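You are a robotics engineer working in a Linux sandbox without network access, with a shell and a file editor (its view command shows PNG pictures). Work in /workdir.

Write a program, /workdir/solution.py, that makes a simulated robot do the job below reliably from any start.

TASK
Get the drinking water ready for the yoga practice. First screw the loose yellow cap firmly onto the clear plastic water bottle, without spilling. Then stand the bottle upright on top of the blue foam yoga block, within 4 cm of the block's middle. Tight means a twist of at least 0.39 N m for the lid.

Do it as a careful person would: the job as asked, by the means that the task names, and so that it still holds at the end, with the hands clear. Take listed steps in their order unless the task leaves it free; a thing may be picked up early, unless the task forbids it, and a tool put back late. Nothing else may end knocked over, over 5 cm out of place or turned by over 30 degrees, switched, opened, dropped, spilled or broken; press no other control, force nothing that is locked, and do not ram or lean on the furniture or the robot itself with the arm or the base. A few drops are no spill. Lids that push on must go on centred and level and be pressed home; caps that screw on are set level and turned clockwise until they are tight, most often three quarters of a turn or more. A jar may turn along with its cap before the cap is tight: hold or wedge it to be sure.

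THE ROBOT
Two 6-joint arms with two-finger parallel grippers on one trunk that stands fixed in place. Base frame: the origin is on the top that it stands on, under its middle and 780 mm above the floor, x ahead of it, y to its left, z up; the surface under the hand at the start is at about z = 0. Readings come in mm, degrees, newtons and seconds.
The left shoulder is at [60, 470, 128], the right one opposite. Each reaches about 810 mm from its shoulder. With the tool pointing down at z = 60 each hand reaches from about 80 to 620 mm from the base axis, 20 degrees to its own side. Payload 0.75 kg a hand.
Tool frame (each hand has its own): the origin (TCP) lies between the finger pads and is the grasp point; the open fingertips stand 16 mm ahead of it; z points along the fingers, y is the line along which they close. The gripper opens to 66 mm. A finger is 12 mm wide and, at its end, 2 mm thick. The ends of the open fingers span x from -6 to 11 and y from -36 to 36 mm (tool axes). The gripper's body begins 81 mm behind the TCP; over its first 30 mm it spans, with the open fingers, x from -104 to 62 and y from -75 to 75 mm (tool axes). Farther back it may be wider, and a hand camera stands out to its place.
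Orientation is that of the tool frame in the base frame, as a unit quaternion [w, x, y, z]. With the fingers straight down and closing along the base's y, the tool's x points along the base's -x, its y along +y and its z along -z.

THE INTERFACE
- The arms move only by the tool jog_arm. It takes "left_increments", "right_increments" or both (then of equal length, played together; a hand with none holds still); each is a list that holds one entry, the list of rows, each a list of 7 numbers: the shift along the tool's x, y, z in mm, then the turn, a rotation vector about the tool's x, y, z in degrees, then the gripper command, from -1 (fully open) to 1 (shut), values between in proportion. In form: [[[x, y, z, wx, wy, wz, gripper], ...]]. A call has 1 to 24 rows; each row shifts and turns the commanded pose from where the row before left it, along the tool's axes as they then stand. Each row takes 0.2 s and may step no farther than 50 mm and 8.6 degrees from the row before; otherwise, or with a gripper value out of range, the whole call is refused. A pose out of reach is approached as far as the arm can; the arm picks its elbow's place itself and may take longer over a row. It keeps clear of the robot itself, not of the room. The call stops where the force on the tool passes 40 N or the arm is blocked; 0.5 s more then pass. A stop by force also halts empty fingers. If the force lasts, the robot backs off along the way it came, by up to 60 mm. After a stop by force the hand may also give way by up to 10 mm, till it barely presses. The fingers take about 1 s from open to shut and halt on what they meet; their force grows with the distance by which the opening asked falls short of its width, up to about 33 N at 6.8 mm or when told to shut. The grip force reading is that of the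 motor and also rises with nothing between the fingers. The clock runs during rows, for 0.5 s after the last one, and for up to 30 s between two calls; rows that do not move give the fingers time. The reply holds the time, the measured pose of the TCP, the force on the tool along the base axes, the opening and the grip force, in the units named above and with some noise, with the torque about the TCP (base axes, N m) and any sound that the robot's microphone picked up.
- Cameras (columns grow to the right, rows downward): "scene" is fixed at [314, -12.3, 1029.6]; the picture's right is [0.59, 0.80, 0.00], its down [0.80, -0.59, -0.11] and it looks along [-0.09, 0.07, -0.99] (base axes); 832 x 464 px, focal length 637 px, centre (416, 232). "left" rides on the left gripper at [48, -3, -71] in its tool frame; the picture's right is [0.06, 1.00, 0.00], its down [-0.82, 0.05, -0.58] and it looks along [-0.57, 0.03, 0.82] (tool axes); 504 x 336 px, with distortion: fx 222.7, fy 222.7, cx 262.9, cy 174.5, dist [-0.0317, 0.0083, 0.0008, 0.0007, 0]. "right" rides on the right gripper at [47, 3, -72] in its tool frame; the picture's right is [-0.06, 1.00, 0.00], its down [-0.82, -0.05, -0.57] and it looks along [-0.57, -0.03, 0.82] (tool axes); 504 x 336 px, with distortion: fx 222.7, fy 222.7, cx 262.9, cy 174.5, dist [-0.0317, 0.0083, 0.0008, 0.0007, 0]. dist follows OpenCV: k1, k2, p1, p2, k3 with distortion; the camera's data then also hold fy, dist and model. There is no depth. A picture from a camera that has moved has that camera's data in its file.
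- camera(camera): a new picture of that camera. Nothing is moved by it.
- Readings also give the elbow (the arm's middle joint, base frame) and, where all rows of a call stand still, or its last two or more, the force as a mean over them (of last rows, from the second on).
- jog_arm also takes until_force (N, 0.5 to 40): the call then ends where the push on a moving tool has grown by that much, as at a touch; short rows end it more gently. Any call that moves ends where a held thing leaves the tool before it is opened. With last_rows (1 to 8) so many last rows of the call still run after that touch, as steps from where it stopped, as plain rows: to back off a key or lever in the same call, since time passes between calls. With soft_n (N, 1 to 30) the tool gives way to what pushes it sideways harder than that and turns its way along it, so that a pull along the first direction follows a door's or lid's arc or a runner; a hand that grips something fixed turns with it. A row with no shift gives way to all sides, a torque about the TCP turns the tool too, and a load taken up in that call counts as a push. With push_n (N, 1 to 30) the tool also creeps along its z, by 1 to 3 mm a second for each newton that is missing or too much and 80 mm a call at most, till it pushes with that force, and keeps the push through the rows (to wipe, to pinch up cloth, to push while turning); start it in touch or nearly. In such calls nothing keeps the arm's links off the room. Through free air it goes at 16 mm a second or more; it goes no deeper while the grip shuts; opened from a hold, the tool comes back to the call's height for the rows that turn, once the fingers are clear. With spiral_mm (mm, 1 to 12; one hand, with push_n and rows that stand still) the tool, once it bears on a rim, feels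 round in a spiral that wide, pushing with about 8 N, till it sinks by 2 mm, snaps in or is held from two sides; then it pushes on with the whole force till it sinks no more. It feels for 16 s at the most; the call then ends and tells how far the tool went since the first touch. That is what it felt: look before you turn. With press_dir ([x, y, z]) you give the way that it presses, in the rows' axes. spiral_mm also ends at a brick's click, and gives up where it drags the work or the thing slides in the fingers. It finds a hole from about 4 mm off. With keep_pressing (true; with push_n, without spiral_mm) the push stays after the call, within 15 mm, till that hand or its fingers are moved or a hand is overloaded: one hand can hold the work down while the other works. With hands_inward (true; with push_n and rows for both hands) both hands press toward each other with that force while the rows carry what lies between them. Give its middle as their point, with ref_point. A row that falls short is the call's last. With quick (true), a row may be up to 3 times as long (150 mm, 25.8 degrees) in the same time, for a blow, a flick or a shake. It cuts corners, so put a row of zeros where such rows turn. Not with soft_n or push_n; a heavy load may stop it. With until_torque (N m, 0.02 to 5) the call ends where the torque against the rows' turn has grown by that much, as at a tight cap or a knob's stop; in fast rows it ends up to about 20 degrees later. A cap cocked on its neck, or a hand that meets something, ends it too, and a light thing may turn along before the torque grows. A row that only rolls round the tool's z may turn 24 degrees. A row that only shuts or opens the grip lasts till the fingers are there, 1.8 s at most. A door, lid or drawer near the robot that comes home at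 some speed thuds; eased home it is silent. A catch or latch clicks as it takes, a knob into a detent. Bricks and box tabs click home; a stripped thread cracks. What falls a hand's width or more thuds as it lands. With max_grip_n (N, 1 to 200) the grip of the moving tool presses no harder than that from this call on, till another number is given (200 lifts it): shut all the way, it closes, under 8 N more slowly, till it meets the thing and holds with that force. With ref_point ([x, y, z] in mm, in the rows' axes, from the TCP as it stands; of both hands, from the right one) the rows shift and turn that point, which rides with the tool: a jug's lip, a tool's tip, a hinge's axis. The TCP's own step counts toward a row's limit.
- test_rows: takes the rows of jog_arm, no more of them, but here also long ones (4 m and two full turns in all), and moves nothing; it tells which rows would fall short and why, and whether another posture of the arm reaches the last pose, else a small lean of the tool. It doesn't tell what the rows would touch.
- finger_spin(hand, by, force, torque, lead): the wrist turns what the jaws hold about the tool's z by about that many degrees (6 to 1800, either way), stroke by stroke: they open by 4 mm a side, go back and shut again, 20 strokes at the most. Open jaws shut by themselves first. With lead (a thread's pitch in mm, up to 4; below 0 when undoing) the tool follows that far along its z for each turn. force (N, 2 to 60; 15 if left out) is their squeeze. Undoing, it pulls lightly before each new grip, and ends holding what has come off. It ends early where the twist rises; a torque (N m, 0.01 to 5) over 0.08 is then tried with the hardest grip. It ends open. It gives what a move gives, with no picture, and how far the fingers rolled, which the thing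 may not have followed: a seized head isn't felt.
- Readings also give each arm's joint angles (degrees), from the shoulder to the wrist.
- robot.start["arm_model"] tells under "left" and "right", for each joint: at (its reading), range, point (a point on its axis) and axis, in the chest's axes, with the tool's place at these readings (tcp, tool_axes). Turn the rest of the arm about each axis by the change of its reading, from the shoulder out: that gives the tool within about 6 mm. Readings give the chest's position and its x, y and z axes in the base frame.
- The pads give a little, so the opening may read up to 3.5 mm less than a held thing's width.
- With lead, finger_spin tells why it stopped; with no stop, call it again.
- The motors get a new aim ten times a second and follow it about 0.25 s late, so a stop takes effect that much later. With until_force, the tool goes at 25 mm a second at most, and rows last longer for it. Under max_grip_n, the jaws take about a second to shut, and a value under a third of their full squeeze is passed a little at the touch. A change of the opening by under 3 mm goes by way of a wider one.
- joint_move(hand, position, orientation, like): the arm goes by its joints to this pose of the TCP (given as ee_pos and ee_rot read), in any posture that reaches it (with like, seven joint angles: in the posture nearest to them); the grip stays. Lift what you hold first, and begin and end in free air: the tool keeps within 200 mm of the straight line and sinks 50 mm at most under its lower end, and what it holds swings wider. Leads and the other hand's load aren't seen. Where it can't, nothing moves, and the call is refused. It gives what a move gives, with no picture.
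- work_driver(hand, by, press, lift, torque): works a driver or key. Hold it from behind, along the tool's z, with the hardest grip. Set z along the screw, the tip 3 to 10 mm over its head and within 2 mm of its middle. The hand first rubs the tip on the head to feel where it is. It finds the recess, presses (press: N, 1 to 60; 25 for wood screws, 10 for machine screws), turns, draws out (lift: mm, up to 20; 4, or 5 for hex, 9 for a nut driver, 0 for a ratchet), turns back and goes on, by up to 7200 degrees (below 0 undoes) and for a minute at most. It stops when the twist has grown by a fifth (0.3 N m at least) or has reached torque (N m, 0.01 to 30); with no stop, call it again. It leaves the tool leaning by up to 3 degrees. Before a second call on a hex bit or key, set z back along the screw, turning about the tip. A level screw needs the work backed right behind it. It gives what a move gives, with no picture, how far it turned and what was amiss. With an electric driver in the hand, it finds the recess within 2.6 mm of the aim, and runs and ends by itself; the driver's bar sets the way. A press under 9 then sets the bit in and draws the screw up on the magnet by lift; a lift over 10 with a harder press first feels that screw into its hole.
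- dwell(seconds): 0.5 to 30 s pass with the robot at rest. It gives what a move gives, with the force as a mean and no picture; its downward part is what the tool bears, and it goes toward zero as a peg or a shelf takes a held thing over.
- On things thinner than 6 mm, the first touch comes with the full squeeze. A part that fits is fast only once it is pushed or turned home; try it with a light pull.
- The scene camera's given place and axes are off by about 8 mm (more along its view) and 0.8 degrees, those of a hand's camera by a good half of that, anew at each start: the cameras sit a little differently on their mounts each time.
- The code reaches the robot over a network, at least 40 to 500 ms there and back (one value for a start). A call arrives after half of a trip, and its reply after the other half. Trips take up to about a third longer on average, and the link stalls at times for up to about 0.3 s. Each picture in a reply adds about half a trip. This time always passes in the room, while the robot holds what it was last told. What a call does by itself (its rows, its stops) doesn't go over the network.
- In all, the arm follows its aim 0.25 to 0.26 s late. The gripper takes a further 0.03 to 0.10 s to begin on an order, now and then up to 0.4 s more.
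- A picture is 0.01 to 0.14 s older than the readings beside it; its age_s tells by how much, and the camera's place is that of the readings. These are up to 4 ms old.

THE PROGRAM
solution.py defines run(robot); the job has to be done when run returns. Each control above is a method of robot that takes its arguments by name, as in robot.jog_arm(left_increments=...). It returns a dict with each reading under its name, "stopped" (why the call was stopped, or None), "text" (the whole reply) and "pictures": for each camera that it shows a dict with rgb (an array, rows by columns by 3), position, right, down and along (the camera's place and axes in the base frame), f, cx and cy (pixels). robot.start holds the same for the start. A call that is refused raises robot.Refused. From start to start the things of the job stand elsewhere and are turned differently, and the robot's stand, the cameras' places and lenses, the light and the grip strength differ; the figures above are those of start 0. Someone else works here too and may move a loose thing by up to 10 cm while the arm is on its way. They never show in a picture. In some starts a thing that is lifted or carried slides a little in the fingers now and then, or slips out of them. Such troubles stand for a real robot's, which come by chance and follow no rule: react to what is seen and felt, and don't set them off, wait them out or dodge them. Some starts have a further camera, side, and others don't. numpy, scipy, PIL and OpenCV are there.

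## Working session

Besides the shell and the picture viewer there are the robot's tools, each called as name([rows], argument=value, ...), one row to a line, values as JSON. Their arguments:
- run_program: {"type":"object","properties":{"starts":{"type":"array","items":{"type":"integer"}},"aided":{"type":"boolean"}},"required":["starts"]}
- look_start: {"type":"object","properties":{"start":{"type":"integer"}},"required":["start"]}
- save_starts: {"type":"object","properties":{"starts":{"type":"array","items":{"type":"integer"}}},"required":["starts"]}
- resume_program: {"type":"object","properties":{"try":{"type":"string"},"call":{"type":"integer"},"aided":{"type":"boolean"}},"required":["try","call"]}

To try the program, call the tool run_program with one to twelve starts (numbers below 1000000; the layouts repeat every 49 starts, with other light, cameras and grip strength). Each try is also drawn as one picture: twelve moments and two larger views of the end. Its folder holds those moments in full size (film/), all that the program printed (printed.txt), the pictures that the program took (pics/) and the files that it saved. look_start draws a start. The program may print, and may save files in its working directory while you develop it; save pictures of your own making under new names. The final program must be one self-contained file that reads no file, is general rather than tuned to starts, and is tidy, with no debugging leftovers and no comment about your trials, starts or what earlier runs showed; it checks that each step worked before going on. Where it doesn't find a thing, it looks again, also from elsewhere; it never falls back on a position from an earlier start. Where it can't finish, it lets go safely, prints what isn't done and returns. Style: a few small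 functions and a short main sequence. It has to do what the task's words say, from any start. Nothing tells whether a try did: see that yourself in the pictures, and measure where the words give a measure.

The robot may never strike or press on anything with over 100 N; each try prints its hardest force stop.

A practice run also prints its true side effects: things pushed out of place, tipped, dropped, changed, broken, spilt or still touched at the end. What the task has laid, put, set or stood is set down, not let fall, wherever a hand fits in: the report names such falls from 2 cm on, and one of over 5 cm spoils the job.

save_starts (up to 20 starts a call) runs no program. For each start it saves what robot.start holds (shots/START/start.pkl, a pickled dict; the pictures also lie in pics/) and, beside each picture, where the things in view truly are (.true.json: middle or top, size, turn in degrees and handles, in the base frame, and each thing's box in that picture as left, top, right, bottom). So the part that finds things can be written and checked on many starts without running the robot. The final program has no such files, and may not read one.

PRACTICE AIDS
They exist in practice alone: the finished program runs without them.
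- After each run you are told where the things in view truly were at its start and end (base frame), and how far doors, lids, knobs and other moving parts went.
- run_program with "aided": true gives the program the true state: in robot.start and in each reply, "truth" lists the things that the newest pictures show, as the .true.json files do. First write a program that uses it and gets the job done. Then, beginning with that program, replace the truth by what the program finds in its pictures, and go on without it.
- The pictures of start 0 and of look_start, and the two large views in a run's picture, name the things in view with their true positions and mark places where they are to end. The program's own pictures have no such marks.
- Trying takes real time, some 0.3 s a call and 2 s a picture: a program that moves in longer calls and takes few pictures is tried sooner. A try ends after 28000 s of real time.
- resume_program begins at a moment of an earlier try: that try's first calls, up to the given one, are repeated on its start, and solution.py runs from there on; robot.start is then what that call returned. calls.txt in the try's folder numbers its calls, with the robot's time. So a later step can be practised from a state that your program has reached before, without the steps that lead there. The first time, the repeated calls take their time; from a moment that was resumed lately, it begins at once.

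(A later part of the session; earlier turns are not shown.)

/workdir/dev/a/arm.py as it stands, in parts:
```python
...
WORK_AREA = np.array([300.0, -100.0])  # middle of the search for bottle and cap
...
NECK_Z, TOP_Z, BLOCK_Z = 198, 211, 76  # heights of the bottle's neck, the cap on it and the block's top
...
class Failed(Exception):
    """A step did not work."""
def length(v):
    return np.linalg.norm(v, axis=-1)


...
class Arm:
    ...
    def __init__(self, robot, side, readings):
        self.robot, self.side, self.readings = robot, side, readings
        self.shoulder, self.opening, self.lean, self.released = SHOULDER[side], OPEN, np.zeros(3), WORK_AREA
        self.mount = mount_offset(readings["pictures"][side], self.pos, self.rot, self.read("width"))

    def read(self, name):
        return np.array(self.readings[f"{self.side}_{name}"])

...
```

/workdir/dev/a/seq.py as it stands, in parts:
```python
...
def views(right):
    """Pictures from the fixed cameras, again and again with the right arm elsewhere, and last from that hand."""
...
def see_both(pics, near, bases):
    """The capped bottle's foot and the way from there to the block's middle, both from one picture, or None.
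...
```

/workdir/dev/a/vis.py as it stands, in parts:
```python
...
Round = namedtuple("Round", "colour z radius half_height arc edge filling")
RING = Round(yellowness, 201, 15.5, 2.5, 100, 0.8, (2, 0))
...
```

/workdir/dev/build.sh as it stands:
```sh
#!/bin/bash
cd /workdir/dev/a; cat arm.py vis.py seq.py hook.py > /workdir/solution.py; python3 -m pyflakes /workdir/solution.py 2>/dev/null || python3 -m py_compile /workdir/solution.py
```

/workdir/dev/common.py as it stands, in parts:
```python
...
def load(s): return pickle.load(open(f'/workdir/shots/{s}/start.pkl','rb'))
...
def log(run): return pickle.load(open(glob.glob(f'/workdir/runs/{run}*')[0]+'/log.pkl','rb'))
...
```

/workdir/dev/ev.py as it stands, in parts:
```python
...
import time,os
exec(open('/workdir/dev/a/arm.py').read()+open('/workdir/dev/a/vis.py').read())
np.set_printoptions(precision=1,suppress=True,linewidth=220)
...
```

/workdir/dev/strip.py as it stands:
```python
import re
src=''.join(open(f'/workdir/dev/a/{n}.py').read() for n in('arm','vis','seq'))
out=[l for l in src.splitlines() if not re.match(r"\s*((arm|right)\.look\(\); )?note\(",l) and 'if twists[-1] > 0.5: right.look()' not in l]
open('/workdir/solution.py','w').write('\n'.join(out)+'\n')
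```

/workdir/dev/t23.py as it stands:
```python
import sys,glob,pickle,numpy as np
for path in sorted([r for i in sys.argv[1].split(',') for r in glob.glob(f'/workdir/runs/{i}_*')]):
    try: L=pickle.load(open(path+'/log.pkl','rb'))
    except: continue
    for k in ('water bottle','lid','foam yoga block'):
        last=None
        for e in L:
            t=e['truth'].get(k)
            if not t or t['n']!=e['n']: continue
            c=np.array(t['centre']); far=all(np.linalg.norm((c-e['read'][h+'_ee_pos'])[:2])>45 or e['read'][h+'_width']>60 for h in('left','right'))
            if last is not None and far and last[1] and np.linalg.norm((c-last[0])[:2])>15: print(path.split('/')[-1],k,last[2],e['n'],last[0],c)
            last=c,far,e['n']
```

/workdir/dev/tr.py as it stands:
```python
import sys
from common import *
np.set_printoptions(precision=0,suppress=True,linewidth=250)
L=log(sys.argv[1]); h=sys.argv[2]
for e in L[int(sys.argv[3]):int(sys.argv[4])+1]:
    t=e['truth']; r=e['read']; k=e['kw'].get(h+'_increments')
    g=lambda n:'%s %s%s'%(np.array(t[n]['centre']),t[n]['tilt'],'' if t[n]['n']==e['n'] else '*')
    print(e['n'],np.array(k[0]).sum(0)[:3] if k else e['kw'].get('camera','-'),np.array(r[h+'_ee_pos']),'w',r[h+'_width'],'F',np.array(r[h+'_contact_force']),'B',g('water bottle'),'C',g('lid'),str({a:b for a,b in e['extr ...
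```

```bash
cd /workdir/dev; export OMP_NUM_THREADS=1; python3 summ.py 041 | cut -c1-230; python3 t23.py 041; grep -h '^   !' /workdir/runs/041_*/notes.txt | grep -iv 'torque\|twist\|out of reach' | cut -c1-200 | head
```

```text
041_start49774 off 10 z 183 cap 103 maxtilt 4 twist 0.55@272 free 0.04 n9 | ring 0.83 head 0.89 cap 0.00 neck 1.00 ht 0.63 views 10,6 held 3 slides 4 end [14.  1.] 373 [(10, 'the right hand does not see the cap')]
041_start58726 off 5 z 183 cap 103 maxtilt 3 twist 0.67@269 free 0.06 n7 | ring 0.84 head 0.83 cap 0.02 neck 0.98 ht 0.82 views 11,6 held 3 slides 4 end [7. 4.] 345 [(80, 'the right hand does not see the cap')]
041_start97091 off 11 z 183 cap 103 maxtilt 3 twist 0.63@266 free 0.00 n6 | ring 0.87 head 0.94 cap 0.01 neck 0.74 ht 0.64 views 15,6 held 3 slides 6 SLIP[(76, 'l'), (108, 'l')] end [ 8. 11.] 530 [(193, 'the right hand does not se
041_start102872 off 10 z 183 cap 103 maxtilt 3 twist 0.61@266 free 0.06 n6 | ring 0.80 head 0.78 cap 0.00 neck 1.00 ht 0.77 views 8,6 held 4 slides 4 end [1. 7.] 289 [(10, 'the right hand does not see the cap')]
041_start306872 off 18 z 183 cap 103 maxtilt 6 twist 0.69@266 free 0.07 n6 | ring 0.82 head 0.88 cap 0.72 neck 0.99 ht 0.60 views 10,7 held 3 slides 4 SLIP[(30, 'l'), (311, 'l')] end [  8. -13.] 401 
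041_start389929 off 19 z 183 cap 103 maxtilt 5 twist 0.62@260 free 0.03 n5 | ring 0.81 head 0.74 cap 0.52 neck 0.79 ht 0.58 views 6,6 held 3 slides 4 end [-8. 17.] 292 
041_start525338 off 7 z 183 cap 103 maxtilt 4 twist 0.62@268 free 0.06 n6 | ring 0.86 head 0.91 cap 0.75 neck 0.97 ht 0.58 views 6,10 held 5 slides 4 end [-5. -5.] 390 
041_start708796 off 8 z 183 cap 103 maxtilt 2 twist 0.57@273 free -0.01 n9 | ring 0.77 head 0.82 cap 0.34 neck 0.92 ht 0.70 views 6,6 held 3 slides 5 end [-5.  7.] 318 
041_start746368 off 13 z 183 cap 103 maxtilt 3 twist 0.59@275 free 0.03 n9 | ring 0.87 head 0.90 cap 0.00 neck 0.66 ht 0.68 views 9,6 held 3 slides 5 end [-8.  9.] 329 [(9, 'the right hand does not see the cap')]
041_start964260 off 11 z 183 cap 103 maxtilt 4 twist 0.60@271 free 0.04 n6 | ring 0.84 head 0.82 cap 0.00 neck 0.89 ht 0.67 views 9,6 held 3 slides 3 end [ 4. -6.] 330 [(79, 'the right hand does not see the cap')]
   ! 43 jog_arm stopped in row 1 (right hand): the force on the tool passed its limit at 42 N (the readings are from after the stop); the commanded pose is now the measured one
```

```bash
cd /workdir/dev; export OMP_NUM_THREADS=1; python3 tr.py 041_start306872 left 303 320 | cut -c1-150; python3 - <<'E'
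import glob,pickle,numpy as np
for path in sorted(glob.glob('/workdir/runs/03[1-9]_*')+glob.glob('/workdir/runs/04*_*')):
    try: L=pickle.load(open(path+'/log.pkl','rb'))
    except Exception: continue
    capped=False
    for i,e in enumerate(L):
        if any(t=='turn' for t,a in e.get('notes',[])): capped=True
        for h in('left','right'):
            if h+'_increments' in e['kw'] and e['kw'][h+'_increments'][0][-1][6]==1 and e['read'][h+'_finger_force']<10 and not 'stopped' in str(e['extra']):
                print(path[14:],i,h[0],'capped' if capped else '','z %.0f'%e['read'][h+'_ee_pos'][2],'w',[L[k]['read'][h+'_width'] for k in range(i-1,min(i+4,len(L)))], [round(a[0]) for k in range(i-2,i+5) for t,a in L[k].get('notes',[]) if t=='height'])
E
```

```text
303 side [160. -47. 189.] w 25.7 F [-3.  8.  1.] B [173. -44. 107.] 0 C [173. -44. 210.] 0 
304 left [160. -47. 189.] w 25.7 F [-3.  8.  1.] B [173. -44. 107.] 0 C [173. -44. 210.] 0 
305 [-10.   1.  -0.] [162. -49. 189.] w 25.7 F [ 1.  2. -7.] B [174. -44. 107.] 1 C [174. -45. 210.] 1 
306 left [162. -49. 189.] w 25.7 F [ 1.  2. -7.] B [174. -44. 107.] 1 C [174. -45. 210.] 1 
307 [-10.   1.  -0.] [160. -49. 189.] w 25.6 F [ -2.   1. -12.] B [173. -45. 107.] 1 C [172. -46. 210.] 1 
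308 left [160. -49. 189.] w 25.6 F [ -2.   1. -12.] B [173. -45. 107.] 1 C [172. -46. 210.] 1 
309 [-10.   1.  -0.] [162. -49. 190.] w 25.6 F [  1.  -2. -15.] B [174. -45. 107.] 0 C [174. -45. 211.] 0 
310 left [162. -49. 190.] w 25.6 F [  1.  -2. -15.] B [174. -45. 107.] 0 C [174. -45. 211.] 0 
311 [-10.   1.  -0.] [161. -49. 199.] w 26.8 F [  1.  -3. -14.] B [174. -42. 113.] 2 C [173. -45. 217.] 2 
312 left [161. -49. 199.] w 26.8 F [  1.  -3. -14.] B [174. -42. 114.] 2 C [173. -45. 217.] 2 
313 [-4.  3. -6.] [163. -46. 209.] w 25.5 F [  3. -16. -10.] B [176. -40. 123.] 1 C [175. -42. 226.] 1 
314 left [163. -46. 209.] w 25.5 F [  3. -16. -10.] B [176. -40. 123.] 1 C [175. -41. 226.] 1 
315 [ 6.  4. -9.] [163. -36. 205.] w 25.3 F [  2. -15. -12.] B [176. -29. 119.] 2 C [175. -32. 222.] 2 
316 left [163. -36. 205.] w 25.3 F [  2. -15. -12.] B [176. -28. 119.] 2 C [176. -31. 222.] 2 
317 [  3.   6. -12.] [167. -23. 201.] w 25.1 F [  2. -16. -10.] B [178. -16. 116.] 2 C [179. -20. 219.] 2 
318 left [167. -23. 201.] w 25.1 F [  2. -16. -10.] B [178. -16. 116.] 2 C [179. -19. 219.] 2 
319 [ -1.   7. -14.] [172.  -8. 204.] w 25.0 F [  3. -15. -10.] B [183.   0. 118.] 2 C [183.  -4. 222.] 2 
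320 left [172.  -8. 204.] w 25.0 F [  3. -15. -10.] B [183.   1. 118.] 2 C [183.  -3. 222.] 2 
031_start31 276 l capped z 201 w [27.7, 27.9, 27.9, 26.4, 26.4] [20, 9]
034_start68 154 r  z 40 w [30.3, 31.5, 30.5, 30.5, 30.0] []
036_start376051 85 l  z 219 w [23.4, 0.3, 0.3, 62.5, 65.7] [1]
036_start376051 281 l capped z 199 w [24.7, 25.2, 25.2, 24.5, 24.5] [12, 12, 12]
036_start724085 68 l  z 210 w [24.4, 25.2, 25.2, 25.6, 25.6] [2, -16]
036_start724085 255 l capped z 206 w [25.0, 25.3, 25.3, 24.3, 24.3] [14, 14, 14]
037_start389953 86 l  z 236 w [26.2, 26.7, 26.7, 25.6, 25.6] [1, -28]
037_start389953 114 l  z 214 w [25.9, 26.5, 26.5, 24.5, 24.5] [0, -3, -3]
037_start813751 117 r  z 31 w [30.1, 31.2, 30.3, 29.7, 29.7] []
038_start261542 190 r  z 40 w [29.8, 30.4, 30.1, 30.1, 30.1] []
038_start960957 283 l capped z 214 w [25.0, 25.8, 25.8, 24.4, 24.4] [16, 12, 13]
039_start726925 72 l  z 208 w [25.0, 26.2, 26.2, 23.8, 23.8] [2, -14]
039_start726925 259 l capped z 209 w [24.0, 24.5, 24.5, 23.6, 23.6] [15, 14, 14]
039_start900233 64 l  z 210 w [24.3, 25.7, 25.7, 24.8, 24.8] [4, -20]
040_start488602 27 r  z 44 w [30.4, 31.3, 30.5, 30.5, 30.5] []
040_start637576 70 l  z 206 w [24.7, 25.8, 25.8, 25.3, 25.3] [2, -11]
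040_start68728 71 l  z 226 w [25.2, 26.2, 26.2, 0.0, 0.0] [2, -27]
040_start68728 265 l capped z 215 w [25.2, 25.7, 25.7, 24.5, 24.5] [16, 16, 16]
041_start306872 30 l  z 208 w [26.6, 27.6, 27.6, 24.0, 24.0] [2, -15]
041_start306872 311 l capped z 199 w [25.6, 26.8, 26.8, 25.5, 25.5] [20, 18, 17]
041_start97091 76 l  z 220 w [24.7, 25.5, 25.5, 24.0, 24.0] [4, -26]
041_start97091 108 l  z 216 w [24.4, 25.4, 25.4, 24.1, 24.1] [4, -20]
```

```bash
cd /workdir/dev; python3 strip.py; cd ..; python3 -m py_compile solution.py; awk 'length>120{print FILENAME":"FNR": "length}' solution.py; sed -n '1,40p;165,330p' solution.py
```

```text
"""Screws the yellow cap onto the water bottle and stands the bottle on the yoga block.

The left hand, held level, carries and steadies the bottle; the right hand, pointing down, handles the cap.
Lengths are in mm, angles in degrees, places in the base frame.
"""
from collections import namedtuple

import cv2
import numpy as np
from scipy.ndimage import map_coordinates
from scipy.spatial.transform import Rotation

UP = np.array([0.0, 0.0, 1.0])
STILL = [0] * 6
SHOULDER = {"left": np.array([60.0, 470.0]), "right": np.array([60.0, -470.0])}
WORK_AREA = np.array([300.0, -100.0])  # middle of the search for bottle and cap
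BLOCK_AREA = np.array([300.0, 170.0])  # middle of the search for the block
CAP_REST = np.array([296.0, -360.0])  # where the cap waits while the bottle is moved
TRUNK = 90  # radius that the robot's trunk takes up
LEFT_REACH, LEFT_LIMIT = 650, 695  # easy and utmost reach of the level left hand
RIGHT_REACH = 440  # easy reach of the right hand over the bottle
OPEN = 66  # full opening of a gripper
PAD_MIDDLE = 2.5  # middle of the finger pads along the tool's x
NECK_Z, TOP_Z, BLOCK_Z = 198, 211, 76  # heights of the bottle's neck, the cap on it and the block's top
SLANT = 5  # tilt of the cap while it feels for the neck
TIGHT, FIRM = 0.39, 0.6  # least and aimed twist of the cap, in N m
TRIES = 5


class Failed(Exception):
    """A step did not work."""


def length(v):
    return np.linalg.norm(v, axis=-1)


def unit(v):
    return v / length(v)[..., None]

        pic["position"] = self.pos + self.tilt @ (pic["position"] - self.pos + self.rot @ self.mount)
        pic.update({axis: self.tilt @ pic[axis] for axis in ("right", "down", "along")})
        return pic


def project(pic, points):
    """Pixel places of points given in the base frame."""
    c = (points - pic["position"]) @ np.transpose([pic["right"], pic["down"], pic["along"]])
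    xy = c[..., :2] / np.maximum(c[..., 2:], 1)
    r2 = np.minimum((xy ** 2).sum(-1, keepdims=True), 4)
    k1, k2 = pic.get("dist", [0, 0])[:2]
    return xy * (1 + k1 * r2 + k2 * r2 ** 2) * [pic["f"], pic.get("fy", pic["f"])] + [pic["cx"], pic["cy"]]


def sample(pic, image, points):
    """Values of an image at points given in the base frame; NaN outside it."""
    u, v = np.moveaxis(project(pic, points), -1, 0)
    return map_coordinates(image, [v, u], order=1, cval=np.nan)


def blot_out(pic, centre, radius, heights):
    """The picture with an upright cylinder painted black; heights count from its centre."""
    rims = np.vstack([np.c_[radius * toward(np.arange(0, 360, 15)).T, np.full(24, z)] for z in heights])
    outline = cv2.convexHull(project(pic, centre + rims).round().astype(np.int32))
    return dict(pic, rgb=cv2.fillConvexPoly(pic["rgb"].copy(), outline, (0, 0, 0)))


def lattice(spread, step):
    """Points of a regular grid round the origin."""
    ticks = [np.arange(-(s // d), s // d + 1) * d for s, d in zip(spread, np.broadcast_to(step, len(spread)))]
    return np.stack(np.meshgrid(*ticks), -1).reshape(-1, len(spread))


def channels(pic):
    return cv2.split(cv2.GaussianBlur(pic["rgb"].astype(np.float32), (0, 0), 0.6))


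def yellowness(pic):
    red, green, blue = channels(pic)
    yellow = np.minimum.reduce([green, 0.85 * red, 2.7 * green - red]) - blue
    return np.clip((yellow / (green + 25) - 0.05) / 0.65, 0, 1)


def greyness(pic):
    """High on the clear bottle, low on wood, NaN on dark and on blue things."""
    red, green, blue = channels(pic)
    return np.where((red > 45) & (blue < 1.05 * red), 1 - 2 * yellowness(pic), np.nan)


def blueness(pic):
    """1 on the block, -1 on the table, 0 on the dark arms."""
    red, green, blue = channels(pic)
    return np.clip(12 * (blue - red) / (green + 25) + 0.3, -1, 1) * np.clip((np.maximum(red, blue) - 35) / 20, 0, 1)


# An upright cylinder to look for: its colour measure, height and size, the arc of its outline that shows,
# the width of its edge, and how much a fit counts with a plain and with a coloured middle.
Round = namedtuple("Round", "colour z radius half_height arc edge filling")
RING = Round(yellowness, 201, 15.5, 2.5, 100, 0.8, (2, 0))
RING_EDGE = RING._replace(arc=50, filling=(1, 1))
CAP = Round(yellowness, 6.5, 15.5, 5.5, 173, 0.8, (0, 1))
TOP = CAP._replace(z=TOP_Z)
HELD_CAP = CAP._replace(filling=(1, 1))
HEAD = Round(yellowness, 213.5, 15.5, 2.5, 100, 0.8, (0.7, 1.5))
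BODY = Round(greyness, 75, 31, 66, 173, 3, (1, 1))


def outline_fit(pic, image, shape, places):
    """How well, from 0 to 1, an upright cylinder's outline shows at each place (x, y, z, sideways lean)."""
    centre, lean = places[:, None, :3], np.radians(places[:, None, 3:])
    view = pic["position"] - centre
    near, above = unit(view * [1, 1, 0]), np.sign(view[..., 2:])
    up = UP * np.cos(lean) + np.cross(UP, near) * np.sin(lean)
    angles = np.radians(np.linspace(-shape.arc, shape.arc, 25))[:, None]
    radial = near * np.cos(angles) + np.cross(up, near) * np.sin(angles)
    facing = np.clip(((radial * view).sum(-1, keepdims=True) - shape.radius) / 10, -1, 1)
    edge = centre + shape.radius * radial - shape.half_height * facing * above * up
    gap = np.maximum(shape.edge, length(view)[..., None] / pic["f"])
    outward = gap * above * unit(np.cross(np.cross(up, radial), view))
    contrast = np.nan_to_num(sample(pic, image, edge - outward) - sample(pic, image, edge + outward))
    middle = np.nan_to_num(sample(pic, image, centre + 0.3 * shape.radius * radial[:, ::4])).mean(1)
    return np.clip(contrast / 0.3, -1, 1).mean(1) * np.minimum(1, np.interp(middle, (0, 1), shape.filling))


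def refine(pic, image, shape, place, upright):
    """Improves a fit in ever finer steps; of equally good outlines it takes the outermost."""
    for size in (3, 2, 2, 1, 1, 0.6, 0.4, 0.2):
        view = place[:3] - pic["position"]
        across = 0.6 * unit(np.cross(UP, view))
        free = np.c_[[across, np.cross(across, unit(view)), view / 40, 0 * UP], [0, 0, 0, 1.5]]
        axes = np.eye(4)[:2] if upright else free
        places = place + size * lattice([2] * len(axes), 1) @ axes
        places = places[abs(places[:, 3]) < 10]
        scores = outline_fit(pic, image, shape, places)
        index = (scores / length(places[:, :3] - pic["position"])).argmax()
        place = places[index]
    return scores[index], place[:3], place[3]


def find_round(pic, shape, guess, spread, height=0):
    """Best fit of a round thing within spread (sideways) and height of a guess: score, centre and lean."""
    image = shape.colour(pic)
    view = guess - pic["position"]
    step = shape.radius / 6
    stride = np.clip(step * length(view) / (abs(view[2]) + 1), step, length(view) / 20)
    points = guess + lattice((spread, spread, height), (stride, step, step)) @ turned([0, 0, bearing(view)]).T
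    points = points[length(points[:, :2]) > TRUNK]
    reach = 2 * int(20 * pic["f"] / length(view)) + 1
    points = points[sample(pic, cv2.dilate(np.nan_to_num(image), np.ones((reach, reach))), points) > 0.5]
    if len(points) == 0:
        return 0, guess, 0
    places = np.vstack([np.c_[points, np.full(len(points), lean)] for lean in ((-6, 0, 6) if height else (0,))])
    parts = np.array_split(places, len(places) // 4000 + 1)
    scores = np.concatenate([outline_fit(pic, image, shape, part) for part in parts])
    seeds = places[np.argsort(-scores / length(places[:, :3] - pic["position"]) ** 0.4)[:6]]
    fits = [refine(pic, image, shape, seed, height == 0) for seed in seeds]
    return max(fits, key=lambda fit: fit[0] / length(fit[1] - pic["position"]) ** 0.4)


def on_table(shape, near=WORK_AREA, spread=320):
    """A finder for a round thing that stands on the table."""
    return lambda pic: find_round(pic, shape, np.r_[near, shape.z], spread)[:2]


def find_block(pic):
    """Best fit of the block's footprint: the share of it that is seen, and its middle."""
    cells = BLOCK_AREA + lattice([420, 420], 4)
    image, n = blueness(pic), int(len(cells) ** 0.5)
    foot, top = (np.nan_to_num(sample(pic, image, np.c_[cells, np.full(n * n, z)])) for z in (2, BLOCK_Z - 2))
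    footprint, best = np.minimum(foot, top).reshape(n, n), (0, BLOCK_AREA)
    for yaw in range(0, 180, 5):
        sides = lattice([140, 140], 4) @ np.transpose([toward(yaw), toward(yaw + 90)])
        kernel = (np.abs(sides) < [114, 75]).all(1).reshape(71, 71)
        scores = cv2.filter2D(footprint, -1, kernel / kernel.sum(), borderType=cv2.BORDER_CONSTANT).ravel()
        if scores.max() > best[0]:
            best = scores.max(), cells[scores > scores.max() - 0.01].mean(0)
    return best


def mount_offset(pic, pos, rot, width):
    """Where a hand camera truly sits against its given place, in tool axes, from the open fingertips."""
    points, normals = [], []
    for s in (1, -1):
        y = s * width / 2
        for a, b, normal, n in (((-1, y, 16), (-6.4, y, -14), (-0.7, -0.7 * s, 0), 12),
                                ((8.6, y + 2.15 * s, 16), (14.6, y + 15 * s, -14), (0.7, 0, 0.7), 12),
                                ((-1, y, 16), (8.6, y, 16), (0, -s, 0), 6)):
            points += [np.add(a, np.subtract(b, a) * part) for part in np.linspace(0.12, 0.88, n)]
            normals += [normal] * n
    dark = np.log(np.clip(pic["rgb"].max(2).astype(np.float32), 25, 120))
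    best = np.zeros(3)
    for spread, step, gap in ((14, 2, 2), (3, 1, 1), (1, 0.33, 0.6), (0.4, 0.1, 0.6)):
        offsets = best + lattice([spread] * 3, step)
        image = cv2.GaussianBlur(dark, (0, 0), max(gap, 0.8))
        outside, inside = (sample(pic, image, pos + (points + side * np.array(normals) - offsets[:, None]) @ rot.T)
                           for side in (gap, -gap))
        fingers = np.clip(np.nan_to_num(outside - inside), -1, 1).reshape(len(offsets), 2, -1).mean(2)
        best = offsets[(fingers.min(1) + 0.5 * fingers.mean(1)).argmax()]
    return best


def swing_level(left):
    """Takes the left hand aside by its joints, as rows would flip the wrist on the way."""
    quat = np.roll(Rotation.from_matrix(tool(0, 0)).as_quat(), 1)
    left.readings.update(left.robot.joint_move(hand="left", position=left.out(0, 400, 380).tolist(),
                                               orientation=quat.tolist(), like=[0, -20, 0, 110, 0, 0, 0]))
```

```bash
cd /workdir; sed -n '330,800p' solution.py
```

```text
                                               orientation=quat.tolist(), like=[0, -20, 0, 110, 0, 0, 0]))


def park(left):
    """Lifts the open left hand clear of the bottle and takes it aside."""
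    heading, reach = left.heading(left.pos), left.reach(left.pos)
    for place in (left.out(heading, min(reach, 660), 380), left.out(0, 400, 380)):
        left.move(place, left.stance(place), within=15)


def lookout(right, heading=52):
    """Draws the right hand back to where it overlooks the table and hides little of it."""
    right.move(right.out(heading, 260, 380), tool(heading, 75), within=15, pace=45)


def fixed_views(robot):
    for name in ("scene", "side"):
        if name in robot.start["pictures"]:
            yield robot.camera(camera=name)["pictures"][name]


def views(right):
    """Pictures from the fixed cameras, again and again with the right arm elsewhere, and last from that hand."""
    yield from fixed_views(right.robot)
    for heading in (10, 75):
        lookout(right, heading)
        yield from fixed_views(right.robot)
    for heading in (75, 52, 30, 10):
        lookout(right, heading)
        yield right.look()


def survey(right, name, find, least):
    """Rough place of a thing, from the first view in which it scores enough."""
    for pic in views(right):
        score, place = find(pic)
        if score > least:
            return place[:2]
    raise Failed(f"the {name} was not found")


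def face_neck(left, mark, neck, back, spread, within):
    """Lines the open left hand up with the neck, a given way before it, by a yellow mark on it: ring or cap."""
    above = (mark.z - NECK_Z) * UP
    for _ in range(4):
        axes = left.stance(neck)
        left.move(neck - back * axes[:, 2], axes, within=within / 2, pace=10 + back / 5)
        score, centre, lean = find_round(left.look(), mark, neck + above, spread, min(spread, 35))
        if score < 0.6:
            raise Failed("the left hand does not see the bottle's neck")
        neck = centre - above
        if back > 0 and mark is RING:
            left.lean[0] -= lean / 3
        if length(((neck - left.pos) @ axes - [0, 0, back]) * [0.6, 1, 0.6]) < within:
            break
    return neck


def reach_neck(left, mark, neck, afar):
    """Brings the open left fingers round the neck."""
    approach = [(np.clip(left.reach(neck) - 370, 90, 150), 130, 20), (70, 110, 6)] if afar else []
    for back, spread, within in approach + [(35, 30, 4), (0, 15, 3)]:
        neck = face_neck(left, mark, neck, back, spread, within)
    return neck


def mark_height(arm, mark):
    """Height of the held bottle's yellow mark above the TCP; of like fits, the highest."""
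    pic, heights = arm.look(), mark.z - NECK_Z + np.arange(-35, 20, 0.5)
    places = np.c_[arm.pos + np.outer(heights, UP), 0 * heights]
    scores = outline_fit(pic, yellowness(pic), mark._replace(arc=50), places)
    return heights[scores > scores.max() - 0.2].max()


def grip_neck(arm):
    if not 18 < arm.grip(0) < 34:
        raise Failed("the fingers missed the neck")


def carry(arm, mark, goal):
    """Takes the held bottle to a place in short stages, upward first. False where it slips on the way."""
    held, stage = mark_height(arm, mark), 4
    for _ in range(60):
        ahead = goal - arm.pos
        if length(ahead) < 5:
            return True
        stage = 4 if ahead[2] > 5 else min(20, stage + 3)
        ahead[:2] *= 0 if ahead[2] > 5 else min(1, stage / length(ahead[:2]))
        ahead[2] = np.clip(ahead[2], -10, 10)
        arm.shift(ahead, arm.turn_to(arm.stance(arm.pos + ahead)), pace=7)
        if not arm.holding or mark_height(arm, mark) < held - 8:
            return False
    return False


def set_down(arm):
    """Lowers a held bottle till it stands, and lets go, sinking to get clear of the neck's flange."""
    if arm.holding:
        arm.descend(np.r_[arm.pos[:2], NECK_Z - 50], arm.stance(arm.pos))
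    if arm.opening == 0:
        arm.released, arm.opening = arm.pos, OPEN
        arm.shift(-4 * UP if arm.read("width") < 34 else 0 * UP, pace=3)
    arm.grip(OPEN)


def way_to_spot(left, right, bottle, cap, block):
    """Shortest way for the bottle to a spot with room round it that both hands reach well; zero for a small gain."""
    ways = lattice([280, 280], 5)
    spots, path = bottle + ways, bottle + np.linspace(0.2, 1, 5)[:, None, None] * ways
    reach = np.maximum(0, [right.reach(spots) - RIGHT_REACH, 3 * (left.reach(spots) - LEFT_REACH)]).sum(0)
    crowding = np.maximum(0, [150 - length(spots - cap), 190 - length(spots - CAP_REST), 175 - spots[:, 0],
                              75 - length(path - cap).min(0), 175 - length(path - block).min(0)]).sum(0)
    cost = length(ways) + 10 * reach + 20 * crowding
    return ways[np.where(ways.any(1), cost, cost - 250).argmin()]


def fetch_bottle(left, right, mark, bottle, cap, block):
    """Brings a bottle that is too far for the left hand nearer with the right, held from above."""
    top = np.r_[bottle, mark.z]
    axes = right.stance(top)
    for back, spread in ((130, 110), (70, 25), (40, 12)):
        right.move(top - back * axes[:, 2], axes, within=3)
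        top = see(right, "bottle's top", mark, top, spread)
    right.descend(np.r_[top[:2], NECK_Z + 8], axes)
    try:
        grip_neck(right)
        carry(right, mark, right.pos + np.r_[way_to_spot(left, right, bottle, cap, block), 14])
        set_down(right)
    finally:
        right.grip(OPEN)
    free_right(right)


def find_bottle(left, right, cap, block):
    """The open bottle's place, once it is within the left hand's reach."""
    for _ in range(4):
        bottle = survey(right, "bottle", on_table(BODY), 0.5)
        if left.reach(bottle) < LEFT_LIMIT:
            return bottle
        fetch_bottle(left, right, RING, bottle, cap, block)
    raise Failed("the bottle stays out of reach")


def bring_bottle(left, right, cap, block):
    """Carries the open bottle to a good spot, just clear of the table. Ends with open fingers round its neck."""
    neck = reach_neck(left, RING, np.r_[find_bottle(left, right, cap, block), NECK_Z], afar=True)
    for _ in range(6):
        bottle = survey(right, "bottle", on_table(BODY, neck[:2], 65), 0.4)
        way = way_to_spot(left, right, bottle, cap, block)
        if not way.any():
            return neck, bottle
        grip_neck(left)
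        carry(left, RING, left.pos + np.r_[way, 14])
        set_down(left)
        neck = reach_neck(left, RING, np.r_[left.released[:2], neck[2]], afar=False)
    raise Failed("the bottle keeps slipping")


def steady(left, neck):
    """Holds the bottle down by its shoulder, clear of the right hand."""
    left.descend(neck - 40 * UP, left.stance(neck))
    if not 38 < left.grip(0) < 62:
        raise Failed("the left fingers missed the bottle")
    left.shift(-12 * UP)


def see(right, name, shape, place, spread):
    """Close place of a thing, from the right hand's camera."""
    score, place, _ = find_round(right.look(), shape, place, spread)
    if score < 0.3:
        raise Failed(f"the right hand does not see the {name}")
    return place


def down(right, place, roll):
    """Axes for the right hand pointing down at a place, with its last joint at roll."""
    return tool(right.heading(place) - roll, 90)


def touch_down(right):
    """Presses lightly downward till the hand sinks no more."""
    for _ in range(5):
        height = right.pos[2]
        right.jog([STILL] * 8, push_n=3)
        if right.pos[2] > height - 0.7:
            return


def check_cap(right):
    if not 28.4 < right.read("width") < 34:
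        raise Failed("the cap is not well in the fingers")


def pick_cap(right, bottle, cap):
    """Finds the cap from two heights, which also gives the hand's tilt, and grips it from above."""
    cap = np.r_[cap, CAP.z]
    roll = np.clip((right.heading(cap) - bearing(cap[:2] - bottle) + 180) % 360 - 180, -140, 140)
    axes = down(right, cap, roll)
    right.move(cap + 270 * UP, down(right, cap, 0), within=15)
    right.roll_to(roll)
    right.move(cap + 165 * UP, axes, within=3)
    high = see(right, "cap", CAP, cap, 130)
    if length(high[:2] - bottle) < 90:
        raise Failed("the cap lies too near the bottle")
    if length(high - cap) > 25:
        right.move(high + 165 * UP, axes, within=3)
        high = see(right, "cap", CAP, high, 25)
    right.move(high + 55 * UP, axes, within=3)
    cap = see(right, "cap", CAP, high, 18)
    slope = np.degrees((high - cap) / 110) @ turned([0, 0, right.heading(cap)])
    right.lean += [-slope[1], slope[0], 0]
    right.grip(50)
    right.descend(cap - PAD_MIDDLE * axes[:, 0] + 34 * UP, axes)
    cap = see(right, "cap", CAP, cap, 12)
    right.descend(cap - PAD_MIDDLE * axes[:, 0] + 18 * UP, axes)
    touch_down(right)
    right.grip(0)
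    right.move(np.r_[cap[:2], 40], axes, within=8, pace=10)
    check_cap(right)


def lay_cap_aside(right):
    """Lays the held cap on the table, out of the left hand's way, and works it off a finger that it clings to."""
    axes = down(right, CAP_REST, right.roll)
    for z in (right.pos[2], 40):
        right.move(np.r_[CAP_REST, z], axes, within=10, pace=15)
    right.descend(np.r_[CAP_REST, 19], axes)
    for _ in range(5):
        right.grip(46)
        right.grip(OPEN)
        cap = find_round(right.look(), HELD_CAP, np.r_[right.pos[:2], CAP.z], 25)[1]
        if abs((cap - right.pos) @ right.rot[:, 1]) < 13:
            return


def cap_and_ring(right, ring):
    """Places of the held cap and of the ring under it; where the cap hides the ring, the ring's last place."""
    pic = right.look()
    cap = find_round(pic, HELD_CAP, right.pos - 9.5 * UP, 12)[1]
    score, seen, _ = find_round(blot_out(pic, cap, 16.5, [-6]), RING_EDGE, ring, 10)
    return cap, seen if score > 0.75 else ring


def hover_cap(right, bottle):
    """Brings the held cap, slanted, just over the neck and a little short of its middle. Gives the ring's place."""
    right.roll_to(-150)
    right.move(np.r_[right.pos[:2], 290], down(right, right.pos, -150), within=15)
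    check_cap(right)
    flat = down(right, bottle, -150)
    axes, ring = flat @ turned([0, SLANT, 0]), np.r_[bottle, RING.z]
    right.move(ring - 25 * flat[:, 0] + 80 * UP, axes, within=4, pace=20)
    ring = see(right, "neck", RING, ring, 60)
    right.move(ring - 9 * flat[:, 0] + 65 * UP, axes, within=2, pace=10)
    for above in (55, 42):
        cap, ring = cap_and_ring(right, ring)
        right.descend(ring + (right.pos - cap) * [1, 1, 0] - 6 * flat[:, 0] + above * UP, axes)
    check_cap(right)
    return ring


def seat_cap(right, ring):
    """Slides the cap along the rim, steered by the camera, till its low edge hooks the neck; then levels it."""
    touch_down(right)
    rim, first = right.pos[2], np.r_[ring[:2], right.pos[2] - 28]
    ring = first
    for _ in range(16):
        cap, ring = cap_and_ring(right, ring)
        ahead, aside, _ = (ring - cap) * [1, 1, 0] @ right.rot
        if right.pos[2] < rim - 3.5 or ahead < -6 or length(ring - first) > 10:
            break
        right.jog([[0.7 if abs(aside) < 2 else 0, np.clip(aside / 4, -0.5, 0.5), 0, 0, 0, 0]] * 4, push_n=3)
    right.jog([[-0.5, 0, 0, 0, -SLANT / 6, 0]] * 6 + [STILL] * 4, push_n=3, ref_point=[0, 0, 12])
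    if right.pos[2] > rim - 3.8:
        raise Failed("the cap does not go onto the neck")


def screw_cap(left, right):
    """Turns the cap till both wrists feel it tight, taking a new grip where the wrist runs out."""
    height, start, twists = right.pos[2], right.roll, [0]
    right.jog([[0, 0, 0, 0, 0, 7]] * 24, until_torque=0.25, push_n=5)
    while max(twists) < FIRM and sum(twist > 0.3 for twist in twists) < 9 and len(twists) < 50:
        turn = right.roll - start
        if turn < 200 and (twists[-1] > 0.35 or right.pos[2] > height + 1 - min(turn, 170) / 100):
            right.roll_to(start - 15)
            raise Failed("the cap does not take the thread")
        if right.roll > 160:
            right.grip(46)
            right.roll_to(40)
            right.grip(0)
            start -= 120
        right.jog([[0, 0, 0, 0, 0, 3 if twists[-1] > 0.15 else 8]])
        twists.append((right.read("moment")[2] - left.read("moment")[2]) / 2)
    right.grip(50)
    if max(twists) < TIGHT:
        raise Failed("the cap does not get tight")


def free_right(right):
    """Draws the right hand back; a cap that it still holds goes on the table, unless it is fast on the bottle."""
    fast = right.holding and right.pos[2] > NECK_Z and right.jog([[0, 0, -4, 0, 0, 0]] * 16)
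    if right.holding and not fast:
        lay_cap_aside(right)
    right.grip(max(right.opening, 50))
    right.move(np.r_[right.pos[:2], 300], right.tilt @ right.rot, within=15, pace=15)
    right.grip(OPEN)
    right.roll_to(0)
    lookout(right)


def free_left(left):
    set_down(left)
    park(left)


def close_bottle(left, right):
    """Clears the cap out of the way, brings the bottle between the hands, and screws the cap on."""
    cap, block = survey(right, "cap", on_table(CAP), 0.7), survey(right, "block", find_block, 0.45)
    if length(cap - CAP_REST) > 40:
        bottle = find_bottle(left, right, cap, block)
        if length(cap - bottle) < 120:
            _, bottle = bring_bottle(left, right, cap, block)
            park(left)
        pick_cap(right, bottle, cap)
        free_right(right)
    neck, bottle = bring_bottle(left, right, CAP_REST, block)
    steady(left, neck)
    pick_cap(right, bottle, CAP_REST)
    seat_cap(right, hover_cap(right, bottle))
    screw_cap(left, right)


def see_both(pics, near, bases):
    """The capped bottle's foot and the way from there to the block's middle, both from one picture, or None.

    bases are the heights that the foot may have: the first if it is over the block, else the last.
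    """
    for pic in pics:
        for base in bases:
            score, cap, _ = find_round(pic, TOP, np.r_[near, TOP.z + base], 170)
            share, block = find_block(blot_out(pic, cap, 37, [-TOP_Z, -30]))
            if share > 0.2 and score > 0.55 and (base == bases[-1] or length(cap[:2] - block) < 95):
                return np.r_[cap[:2], base], block - cap[:2]


def see_standing(left, right):
    """What see_both gives for the bottle as it stands free, on the block or on the table."""
    seen = see_both(views(right), left.released[:2], [BLOCK_Z, 0])
    if not seen:
        raise Failed("the bottle and the block were not seen together")
    return seen


def lift_onto_block(left, way, base):
    """Carries the held bottle low up to the block, then up and over its middle."""
    goal = left.pos + np.r_[way, BLOCK_Z + 20 - base]
    stops = [left.pos + np.r_[way * (1 - 190 / length(way)), 14]] if length(way) > 200 else [left.pos]
    for stop in stops + [np.r_[stops[0][:2], goal[2]]]:
        if not carry(left, HEAD, stop):
            raise Failed("the bottle slid in the fingers")
    for _ in range(6):
        if carry(left, HEAD, goal):
            seen = see_both(fixed_views(left.robot), left.pos[:2], [BLOCK_Z + 20])
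            if not seen or length(seen[1]) < 35:
                return
            goal[:2] = left.pos[:2] + seen[1]
        elif left.holding:
            goal[2] += 10
        else:
            raise Failed("the bottle slipped out of the fingers")


def place_bottle(left, bottle, way):
    """Sets the bottle down on the block, and again where it comes to stand off the middle."""
    neck = bottle + NECK_Z * UP
    for turn in range(3):
        reach_neck(left, HEAD, neck, afar=turn == 0)
        grip_neck(left)
        bottle, way = see_both(fixed_views(left.robot), left.pos[:2], [bottle[2]]) or (bottle, way)
        lift_onto_block(left, way, bottle[2])
        set_down(left)
        seen = see_both(fixed_views(left.robot), left.pos[:2], [BLOCK_Z])
        if not seen or length(seen[1]) < 22:
            break
        (bottle, way), neck = seen, left.released
    park(left)


def stand_on_block(left, right):
    """Stands the closed bottle on the block, and checks it there with the hands clear."""
    bottle, way = see_standing(left, right)
    if left.reach(bottle) > LEFT_LIMIT:
        fetch_bottle(left, right, TOP, bottle[:2], CAP_REST, bottle[:2] + way)
        bottle, way = see_standing(left, right)
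    if length(way) > 30:
        place_bottle(left, bottle, way)
        bottle, way = see_standing(left, right)
    if length(way) > 30:
        raise Failed("the bottle does not stand in the block's middle")


def worked(step, *arms, tries=1):
    """Runs a step till it works, so many times at most."""
    for _ in range(tries):
        try:
            step(*arms)
            return True
        except (Failed, arms[0].robot.Refused) as error:
            print(f"{step.__name__}: {error}")
    return False


def attempt(step, left, right):
    """Runs a step and frees both hands; where it fails, begins it anew."""
    for _ in range(TRIES):
        done = worked(step, left, right)
        worked(free_right, right, tries=3)
        worked(free_left, left, tries=3)
        if done:
            return True
    return False


def run(robot):
    readings = dict(robot.start)
    left, right = Arm(robot, "left", readings), Arm(robot, "right", readings)
    ready = worked(lookout, right, tries=3) and worked(swing_level, left, tries=3)
    if not (ready and attempt(close_bottle, left, right)):
        print("Not done: the cap is not on tight, and the bottle is not on the block.")
    elif not attempt(stand_on_block, left, right):
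        print("Not done: the closed bottle does not stand in the middle of the block.")
    else:
        print("Done: the cap is tight and the bottle stands on the block.")
```

```bash
cd /workdir/dev; python3 - <<'E'
def sub(s,a,b):
    assert s.count(a)==1,a
    return s.replace(a,b)
p='a/arm.py'; s=open(p).read()
s=sub(s,"np.zeros(3), WORK_AREA","np.zeros(3), None")
open(p,'w').write(s)
p='a/seq.py'; s=open(p).read()
s=sub(s,'''    """What see_both gives for the bottle as it stands free, on the block or on the table."""
    seen = see_both(views(right), left.released[:2], [BLOCK_Z, 0])
''','''    """What see_both gives for the bottle as it stands free: on the table or, if let go high enough, on the block."""
    bases = [BLOCK_Z, 0] if left.released[2] > NECK_Z + BLOCK_Z / 2 else [0]
    seen = see_both(views(right), left.released[:2], bases)
''')
s=sub(s,'''        raise Failed("the cap does not get tight")
''','''        raise Failed("the cap does not get tight")
    print(f"The cap is screwed on with {max(twists):.2f} N m.")
''')
s=sub(s,'''        raise Failed("the bottle does not stand in the block's middle")
''','''        raise Failed("the bottle does not stand in the block's middle")
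    print(f"The bottle stands {length(way):.0f} mm from the block's middle.")
''')
s=sub(s,'''    else:
        print("Done: the cap is tight and the bottle stands on the block.")
''','')
open(p,'w').write(s)
p='a/vis.py'; s=open(p).read()
i,j=s.index('RING = Round'),s.index('\n\ndef outline_fit')
s=s[:i]+'''RING = Round(yellowness, 201, 15.5, 2.5, 100, 0.8, (2, 0))  # the yellow ring on the open neck
RING_EDGE = RING._replace(arc=50, filling=(1, 1))  # what the held cap leaves to see of it
CAP = Round(yellowness, 6.5, 15.5, 5.5, 173, 0.8, (0, 1))  # the cap on the table
HELD_CAP = CAP._replace(filling=(1, 1))  # the cap between the fingers
TOP = CAP._replace(z=TOP_Z)  # the cap on the bottle, from above
HEAD = Round(yellowness, 213.5, 15.5, 2.5, 100, 0.8, (0.7, 1.5))  # the cap on the bottle, from below
BODY = Round(greyness, 75, 31, 66, 173, 3, (1, 1))  # the bottle's body
'''+s[j:]
open(p,'w').write(s)
E
python3 strip.py; cd ..; python3 -m py_compile solution.py; awk 'length>120{print FILENAME":"FNR": "length}' solution.py; cp solution.py dev/final1.py; grep -c '' solution.py
```

```text
762
```

run_program(starts=[950326,315098,834989,376645,473764,803927,167457,835969,75525,145608,648042,647545])

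```text
start 950326: the program ran to its end; ended at 577 s after 399 calls; force stops 0; side effects: none; picture: runs/042_start950326/film.png
truly, at the start (base frame, mm): water bottle middle [163.0, -142.0, 107.0], turned -162.0 degrees; foam yoga block middle [359.0, 126.0, 38.0], turned 166.0 degrees; lid middle [230.0, -250.0, 7.0], turned -90.0 degrees; hand towel middle [491.0, 470.0, 3.0]
truly, at the end (base frame, mm): water bottle middle [165.0, -143.0, 107.0], turned -161.0 degrees; foam yoga block middle [359.0, 126.0, 38.0], turned 166.0 degrees; hand towel middle [491.0, 470.0, 3.0]; lid middle [300.0, -360.0, 7.0], turned -44.0 degrees
close_bottle: the cap is not well in the fingers
close_bottle: the right hand does not see the cap
close_bottle: the cap does not go onto the neck
close_bottle: the cap does not go onto the neck
close_bottle: the cap does not go onto the neck
Not done: the cap is not on tight, and the bottle is not on the block.

start 315098: the program ran to its end; ended at 370 s after 302 calls; force stops 0; side effects: none; picture: runs/042_start315098/film.png
truly, at the start (base frame, mm): water bottle middle [339.0, -1.0, 107.0], turned 46.0 degrees; foam yoga block middle [172.0, 232.0, 38.0], turned -28.0 degrees; lid middle [280.0, -200.0, 7.0], turned -90.0 degrees
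truly, at the end (base frame, mm): water bottle middle [164.0, 216.0, 183.0], turned -4.0 degrees; foam yoga block middle [172.0, 232.0, 38.0], turned -28.0 degrees; lid middle [164.0, 216.0, 286.0], turned -126.0 degrees; hand towel middle [541.0, 520.0, 3.0]
The cap is screwed on with 0.67 N m.
The bottle stands 21 mm from the block's middle.

start 834989: the program ran to its end; ended at 373 s after 333 calls; force stops 0; side effects: none; picture: runs/042_start834989/film.png
truly, at the start (base frame, mm): water bottle middle [469.0, 17.0, 107.0], turned 85.0 degrees; foam yoga block middle [232.0, 261.0, 38.0], turned -82.0 degrees; lid middle [280.0, -150.0, 7.0], turned -90.0 degrees
truly, at the end (base frame, mm): water bottle middle [241.0, 253.0, 183.0], turned 41.0 degrees; foam yoga block middle [232.0, 261.0, 38.0], turned -82.0 degrees; lid middle [241.0, 253.0, 286.0], turned -110.0 degrees; hand towel middle [541.0, 570.0, 3.0]
The cap is screwed on with 0.66 N m.
The bottle stands 14 mm from the block's middle.

start 376645: the program ran to its end; ended at 505 s after 398 calls; force stops 0; side effects: none; picture: runs/042_start376645/film.png
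truly, at the start (base frame, mm): water bottle middle [444.0, -63.0, 107.0], turned 31.0 degrees; foam yoga block middle [254.0, 169.0, 38.0], turned 27.0 degrees; lid middle [280.0, -200.0, 7.0], turned -90.0 degrees; hand towel middle [541.0, 520.0, 3.0]
truly, at the end (base frame, mm): water bottle middle [247.0, 173.0, 183.0], turned -2.0 degrees; foam yoga block middle [254.0, 169.0, 38.0], turned 27.0 degrees; lid middle [247.0, 173.0, 286.0], turned -104.0 degrees; hand towel middle [541.0, 520.0, 3.0]
The cap is screwed on with 0.60 N m.
The bottle stands 7 mm from the block's middle.

start 473764: the program ran to its end; ended at 312 s after 309 calls; force stops 0; side effects: none; picture: runs/042_start473764/film.png
truly, at the start (base frame, mm): water bottle middle [409.0, -106.0, 107.0], turned -56.0 degrees; foam yoga block middle [217.0, 171.0, 38.0], turned 95.0 degrees; lid middle [280.0, -200.0, 7.0], turned -90.0 degrees; hand towel middle [541.0, 520.0, 3.0]
truly, at the end (base frame, mm): water bottle middle [219.0, 178.0, 183.0], turned -91.0 degrees; foam yoga block middle [217.0, 171.0, 38.0], turned 95.0 degrees; lid middle [219.0, 178.0, 286.0], turned -99.0 degrees; hand towel middle [541.0, 520.0, 3.0]
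The cap is screwed on with 0.53 N m.
The bottle stands 6 mm from the block's middle.

start 803927: the program ran to its end; ended at 325 s after 328 calls; force stops 0; side effects: none; picture: runs/042_start803927/film.png
truly, at the start (base frame, mm): water bottle middle [380.0, 23.0, 107.0], turned -74.0 degrees; foam yoga block middle [111.0, 199.0, 38.0], turned 27.0 degrees; lid middle [230.0, -150.0, 7.0], turned -90.0 degrees
truly, at the end (base frame, mm): water bottle middle [105.0, 192.0, 183.0], turned -144.0 degrees; foam yoga block middle [111.0, 199.0, 38.0], turned 27.0 degrees; hand towel middle [491.0, 570.0, 3.0]
The cap is screwed on with 0.57 N m.
The bottle stands 19 mm from the block's middle.

start 167457: the program ran to its end; ended at 414 s after 382 calls; force stops 0; side effects: none; picture: runs/042_start167457/film.png
truly, at the start (base frame, mm): water bottle middle [333.0, -91.0, 107.0], turned 166.0 degrees; foam yoga block middle [316.0, 230.0, 38.0], turned 40.0 degrees; lid middle [230.0, -150.0, 7.0], turned -90.0 degrees
truly, at the end (base frame, mm): water bottle middle [311.0, 227.0, 183.0], turned 158.0 degrees; foam yoga block middle [316.0, 230.0, 38.0], turned 40.0 degrees; lid middle [311.0, 227.0, 286.0], turned -98.0 degrees; hand towel middle [491.0, 570.0, 3.0]; flaxseed eye pillow middle [226.0, -525.0, 12.0]
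The cap is screwed on with 0.61 N m.
The bottle stands 11 mm from the block's middle.

start 835969: the program ran to its end; ended at 406 s after 349 calls; force stops 0; side effects: none; picture: runs/042_start835969/film.png
truly, at the start (base frame, mm): water bottle middle [469.0, 17.0, 107.0], turned 85.0 degrees; foam yoga block middle [232.0, 261.0, 38.0], turned -82.0 degrees; lid middle [280.0, -150.0, 7.0], turned -90.0 degrees
truly, at the end (base frame, mm): water bottle middle [243.0, 272.0, 183.0], turned 43.0 degrees; foam yoga block middle [232.0, 261.0, 38.0], turned -82.0 degrees; lid middle [243.0, 272.0, 286.0], turned -118.0 degrees; hand towel middle [541.0, 570.0, 3.0]
The cap is screwed on with 0.60 N m.
The bottle stands 13 mm from the block's middle.

start 75525: the program ran to its end; ended at 367 s after 284 calls; force stops 0; side effects: none; picture: runs/042_start75525/film.png
truly, at the start (base frame, mm): water bottle middle [303.0, -22.0, 107.0], turned 96.0 degrees; foam yoga block middle [147.0, 199.0, 38.0], turned 110.0 degrees; lid middle [230.0, -200.0, 7.0], turned -90.0 degrees
truly, at the end (base frame, mm): water bottle middle [145.0, 212.0, 183.0], turned 43.0 degrees; foam yoga block middle [147.0, 199.0, 38.0], turned 110.0 degrees; hand towel middle [491.0, 520.0, 3.0]; lid middle [145.0, 212.0, 286.0], turned -142.0 degrees
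The cap is screwed on with 0.62 N m.
The bottle stands 10 mm from the block's middle.

start 145608: the program ran to its end; ended at 392 s after 328 calls; force stops 0; side effects: none; picture: runs/042_start145608/film.png
truly, at the start (base frame, mm): water bottle middle [469.0, 17.0, 107.0], turned 85.0 degrees; foam yoga block middle [232.0, 261.0, 38.0], turned -82.0 degrees; lid middle [280.0, -150.0, 7.0], turned -90.0 degrees
truly, at the end (base frame, mm): water bottle middle [254.0, 262.0, 183.0], turned 44.0 degrees; foam yoga block middle [232.0, 261.0, 38.0], turned -82.0 degrees; lid middle [254.0, 262.0, 286.0], turned -105.0 degrees; hand towel middle [541.0, 570.0, 3.0]
The cap is screwed on with 0.64 N m.
The bottle stands 14 mm from the block's middle.

start 648042: the program ran to its end; ended at 394 s after 406 calls; force stops 0; side effects: none; picture: runs/042_start648042/film.png
truly, at the start (base frame, mm): water bottle middle [386.0, -212.0, 107.0], turned 35.0 degrees; foam yoga block middle [447.0, 173.0, 38.0], turned -6.0 degrees; lid middle [280.0, -200.0, 7.0], turned -90.0 degrees; hand towel middle [541.0, 520.0, 3.0]
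truly, at the end (base frame, mm): water bottle middle [443.0, 182.0, 183.0], turned 95.0 degrees; foam yoga block middle [447.0, 173.0, 38.0], turned -6.0 degrees; lid middle [443.0, 182.0, 286.0], turned -47.0 degrees; hand towel middle [541.0, 520.0, 3.0]
The cap is screwed on with 0.60 N m.
The bottle stands 8 mm from the block's middle.

start 647545: the program ran to its end; ended at 321 s after 315 calls; force stops 0; side effects: none; picture: runs/042_start647545/film.png
truly, at the start (base frame, mm): water bottle middle [433.0, 32.0, 107.0], turned 13.0 degrees; foam yoga block middle [224.0, 148.0, 38.0], turned 149.0 degrees; lid middle [280.0, -150.0, 7.0], turned -90.0 degrees
truly, at the end (base frame, mm): water bottle middle [215.0, 156.0, 183.0], turned -27.0 degrees; foam yoga block middle [224.0, 148.0, 38.0], turned 149.0 degrees; lid middle [215.0, 156.0, 286.0], turned -108.0 degrees; hand towel middle [541.0, 570.0, 3.0]
The cap is screwed on with 0.62 N m.
The bottle stands 9 mm from the block's middle.
```

```bash
cd /workdir/dev; ./build.sh
```

```text
(no output)
```

run_program(starts=[950326], aided=true)

```text
start 950326: the program ran to its end; ended at 303 s after 251 calls; force stops 0; side effects: none; picture: runs/043_start950326/film.png
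truly, at the start (base frame, mm): water bottle middle [163.0, -142.0, 107.0], turned -162.0 degrees; foam yoga block middle [359.0, 126.0, 38.0], turned 166.0 degrees; lid middle [230.0, -250.0, 7.0], turned -90.0 degrees; hand towel middle [491.0, 470.0, 3.0]
truly, at the end (base frame, mm): water bottle middle [368.0, 128.0, 183.0], turned -136.0 degrees; foam yoga block middle [359.0, 126.0, 38.0], turned 166.0 degrees; lid middle [368.0, 128.0, 286.0], turned -66.0 degrees; hand towel middle [491.0, 470.0, 3.0]
The cap is screwed on with 0.60 N m.
The bottle stands 6 mm from the block's middle.
```

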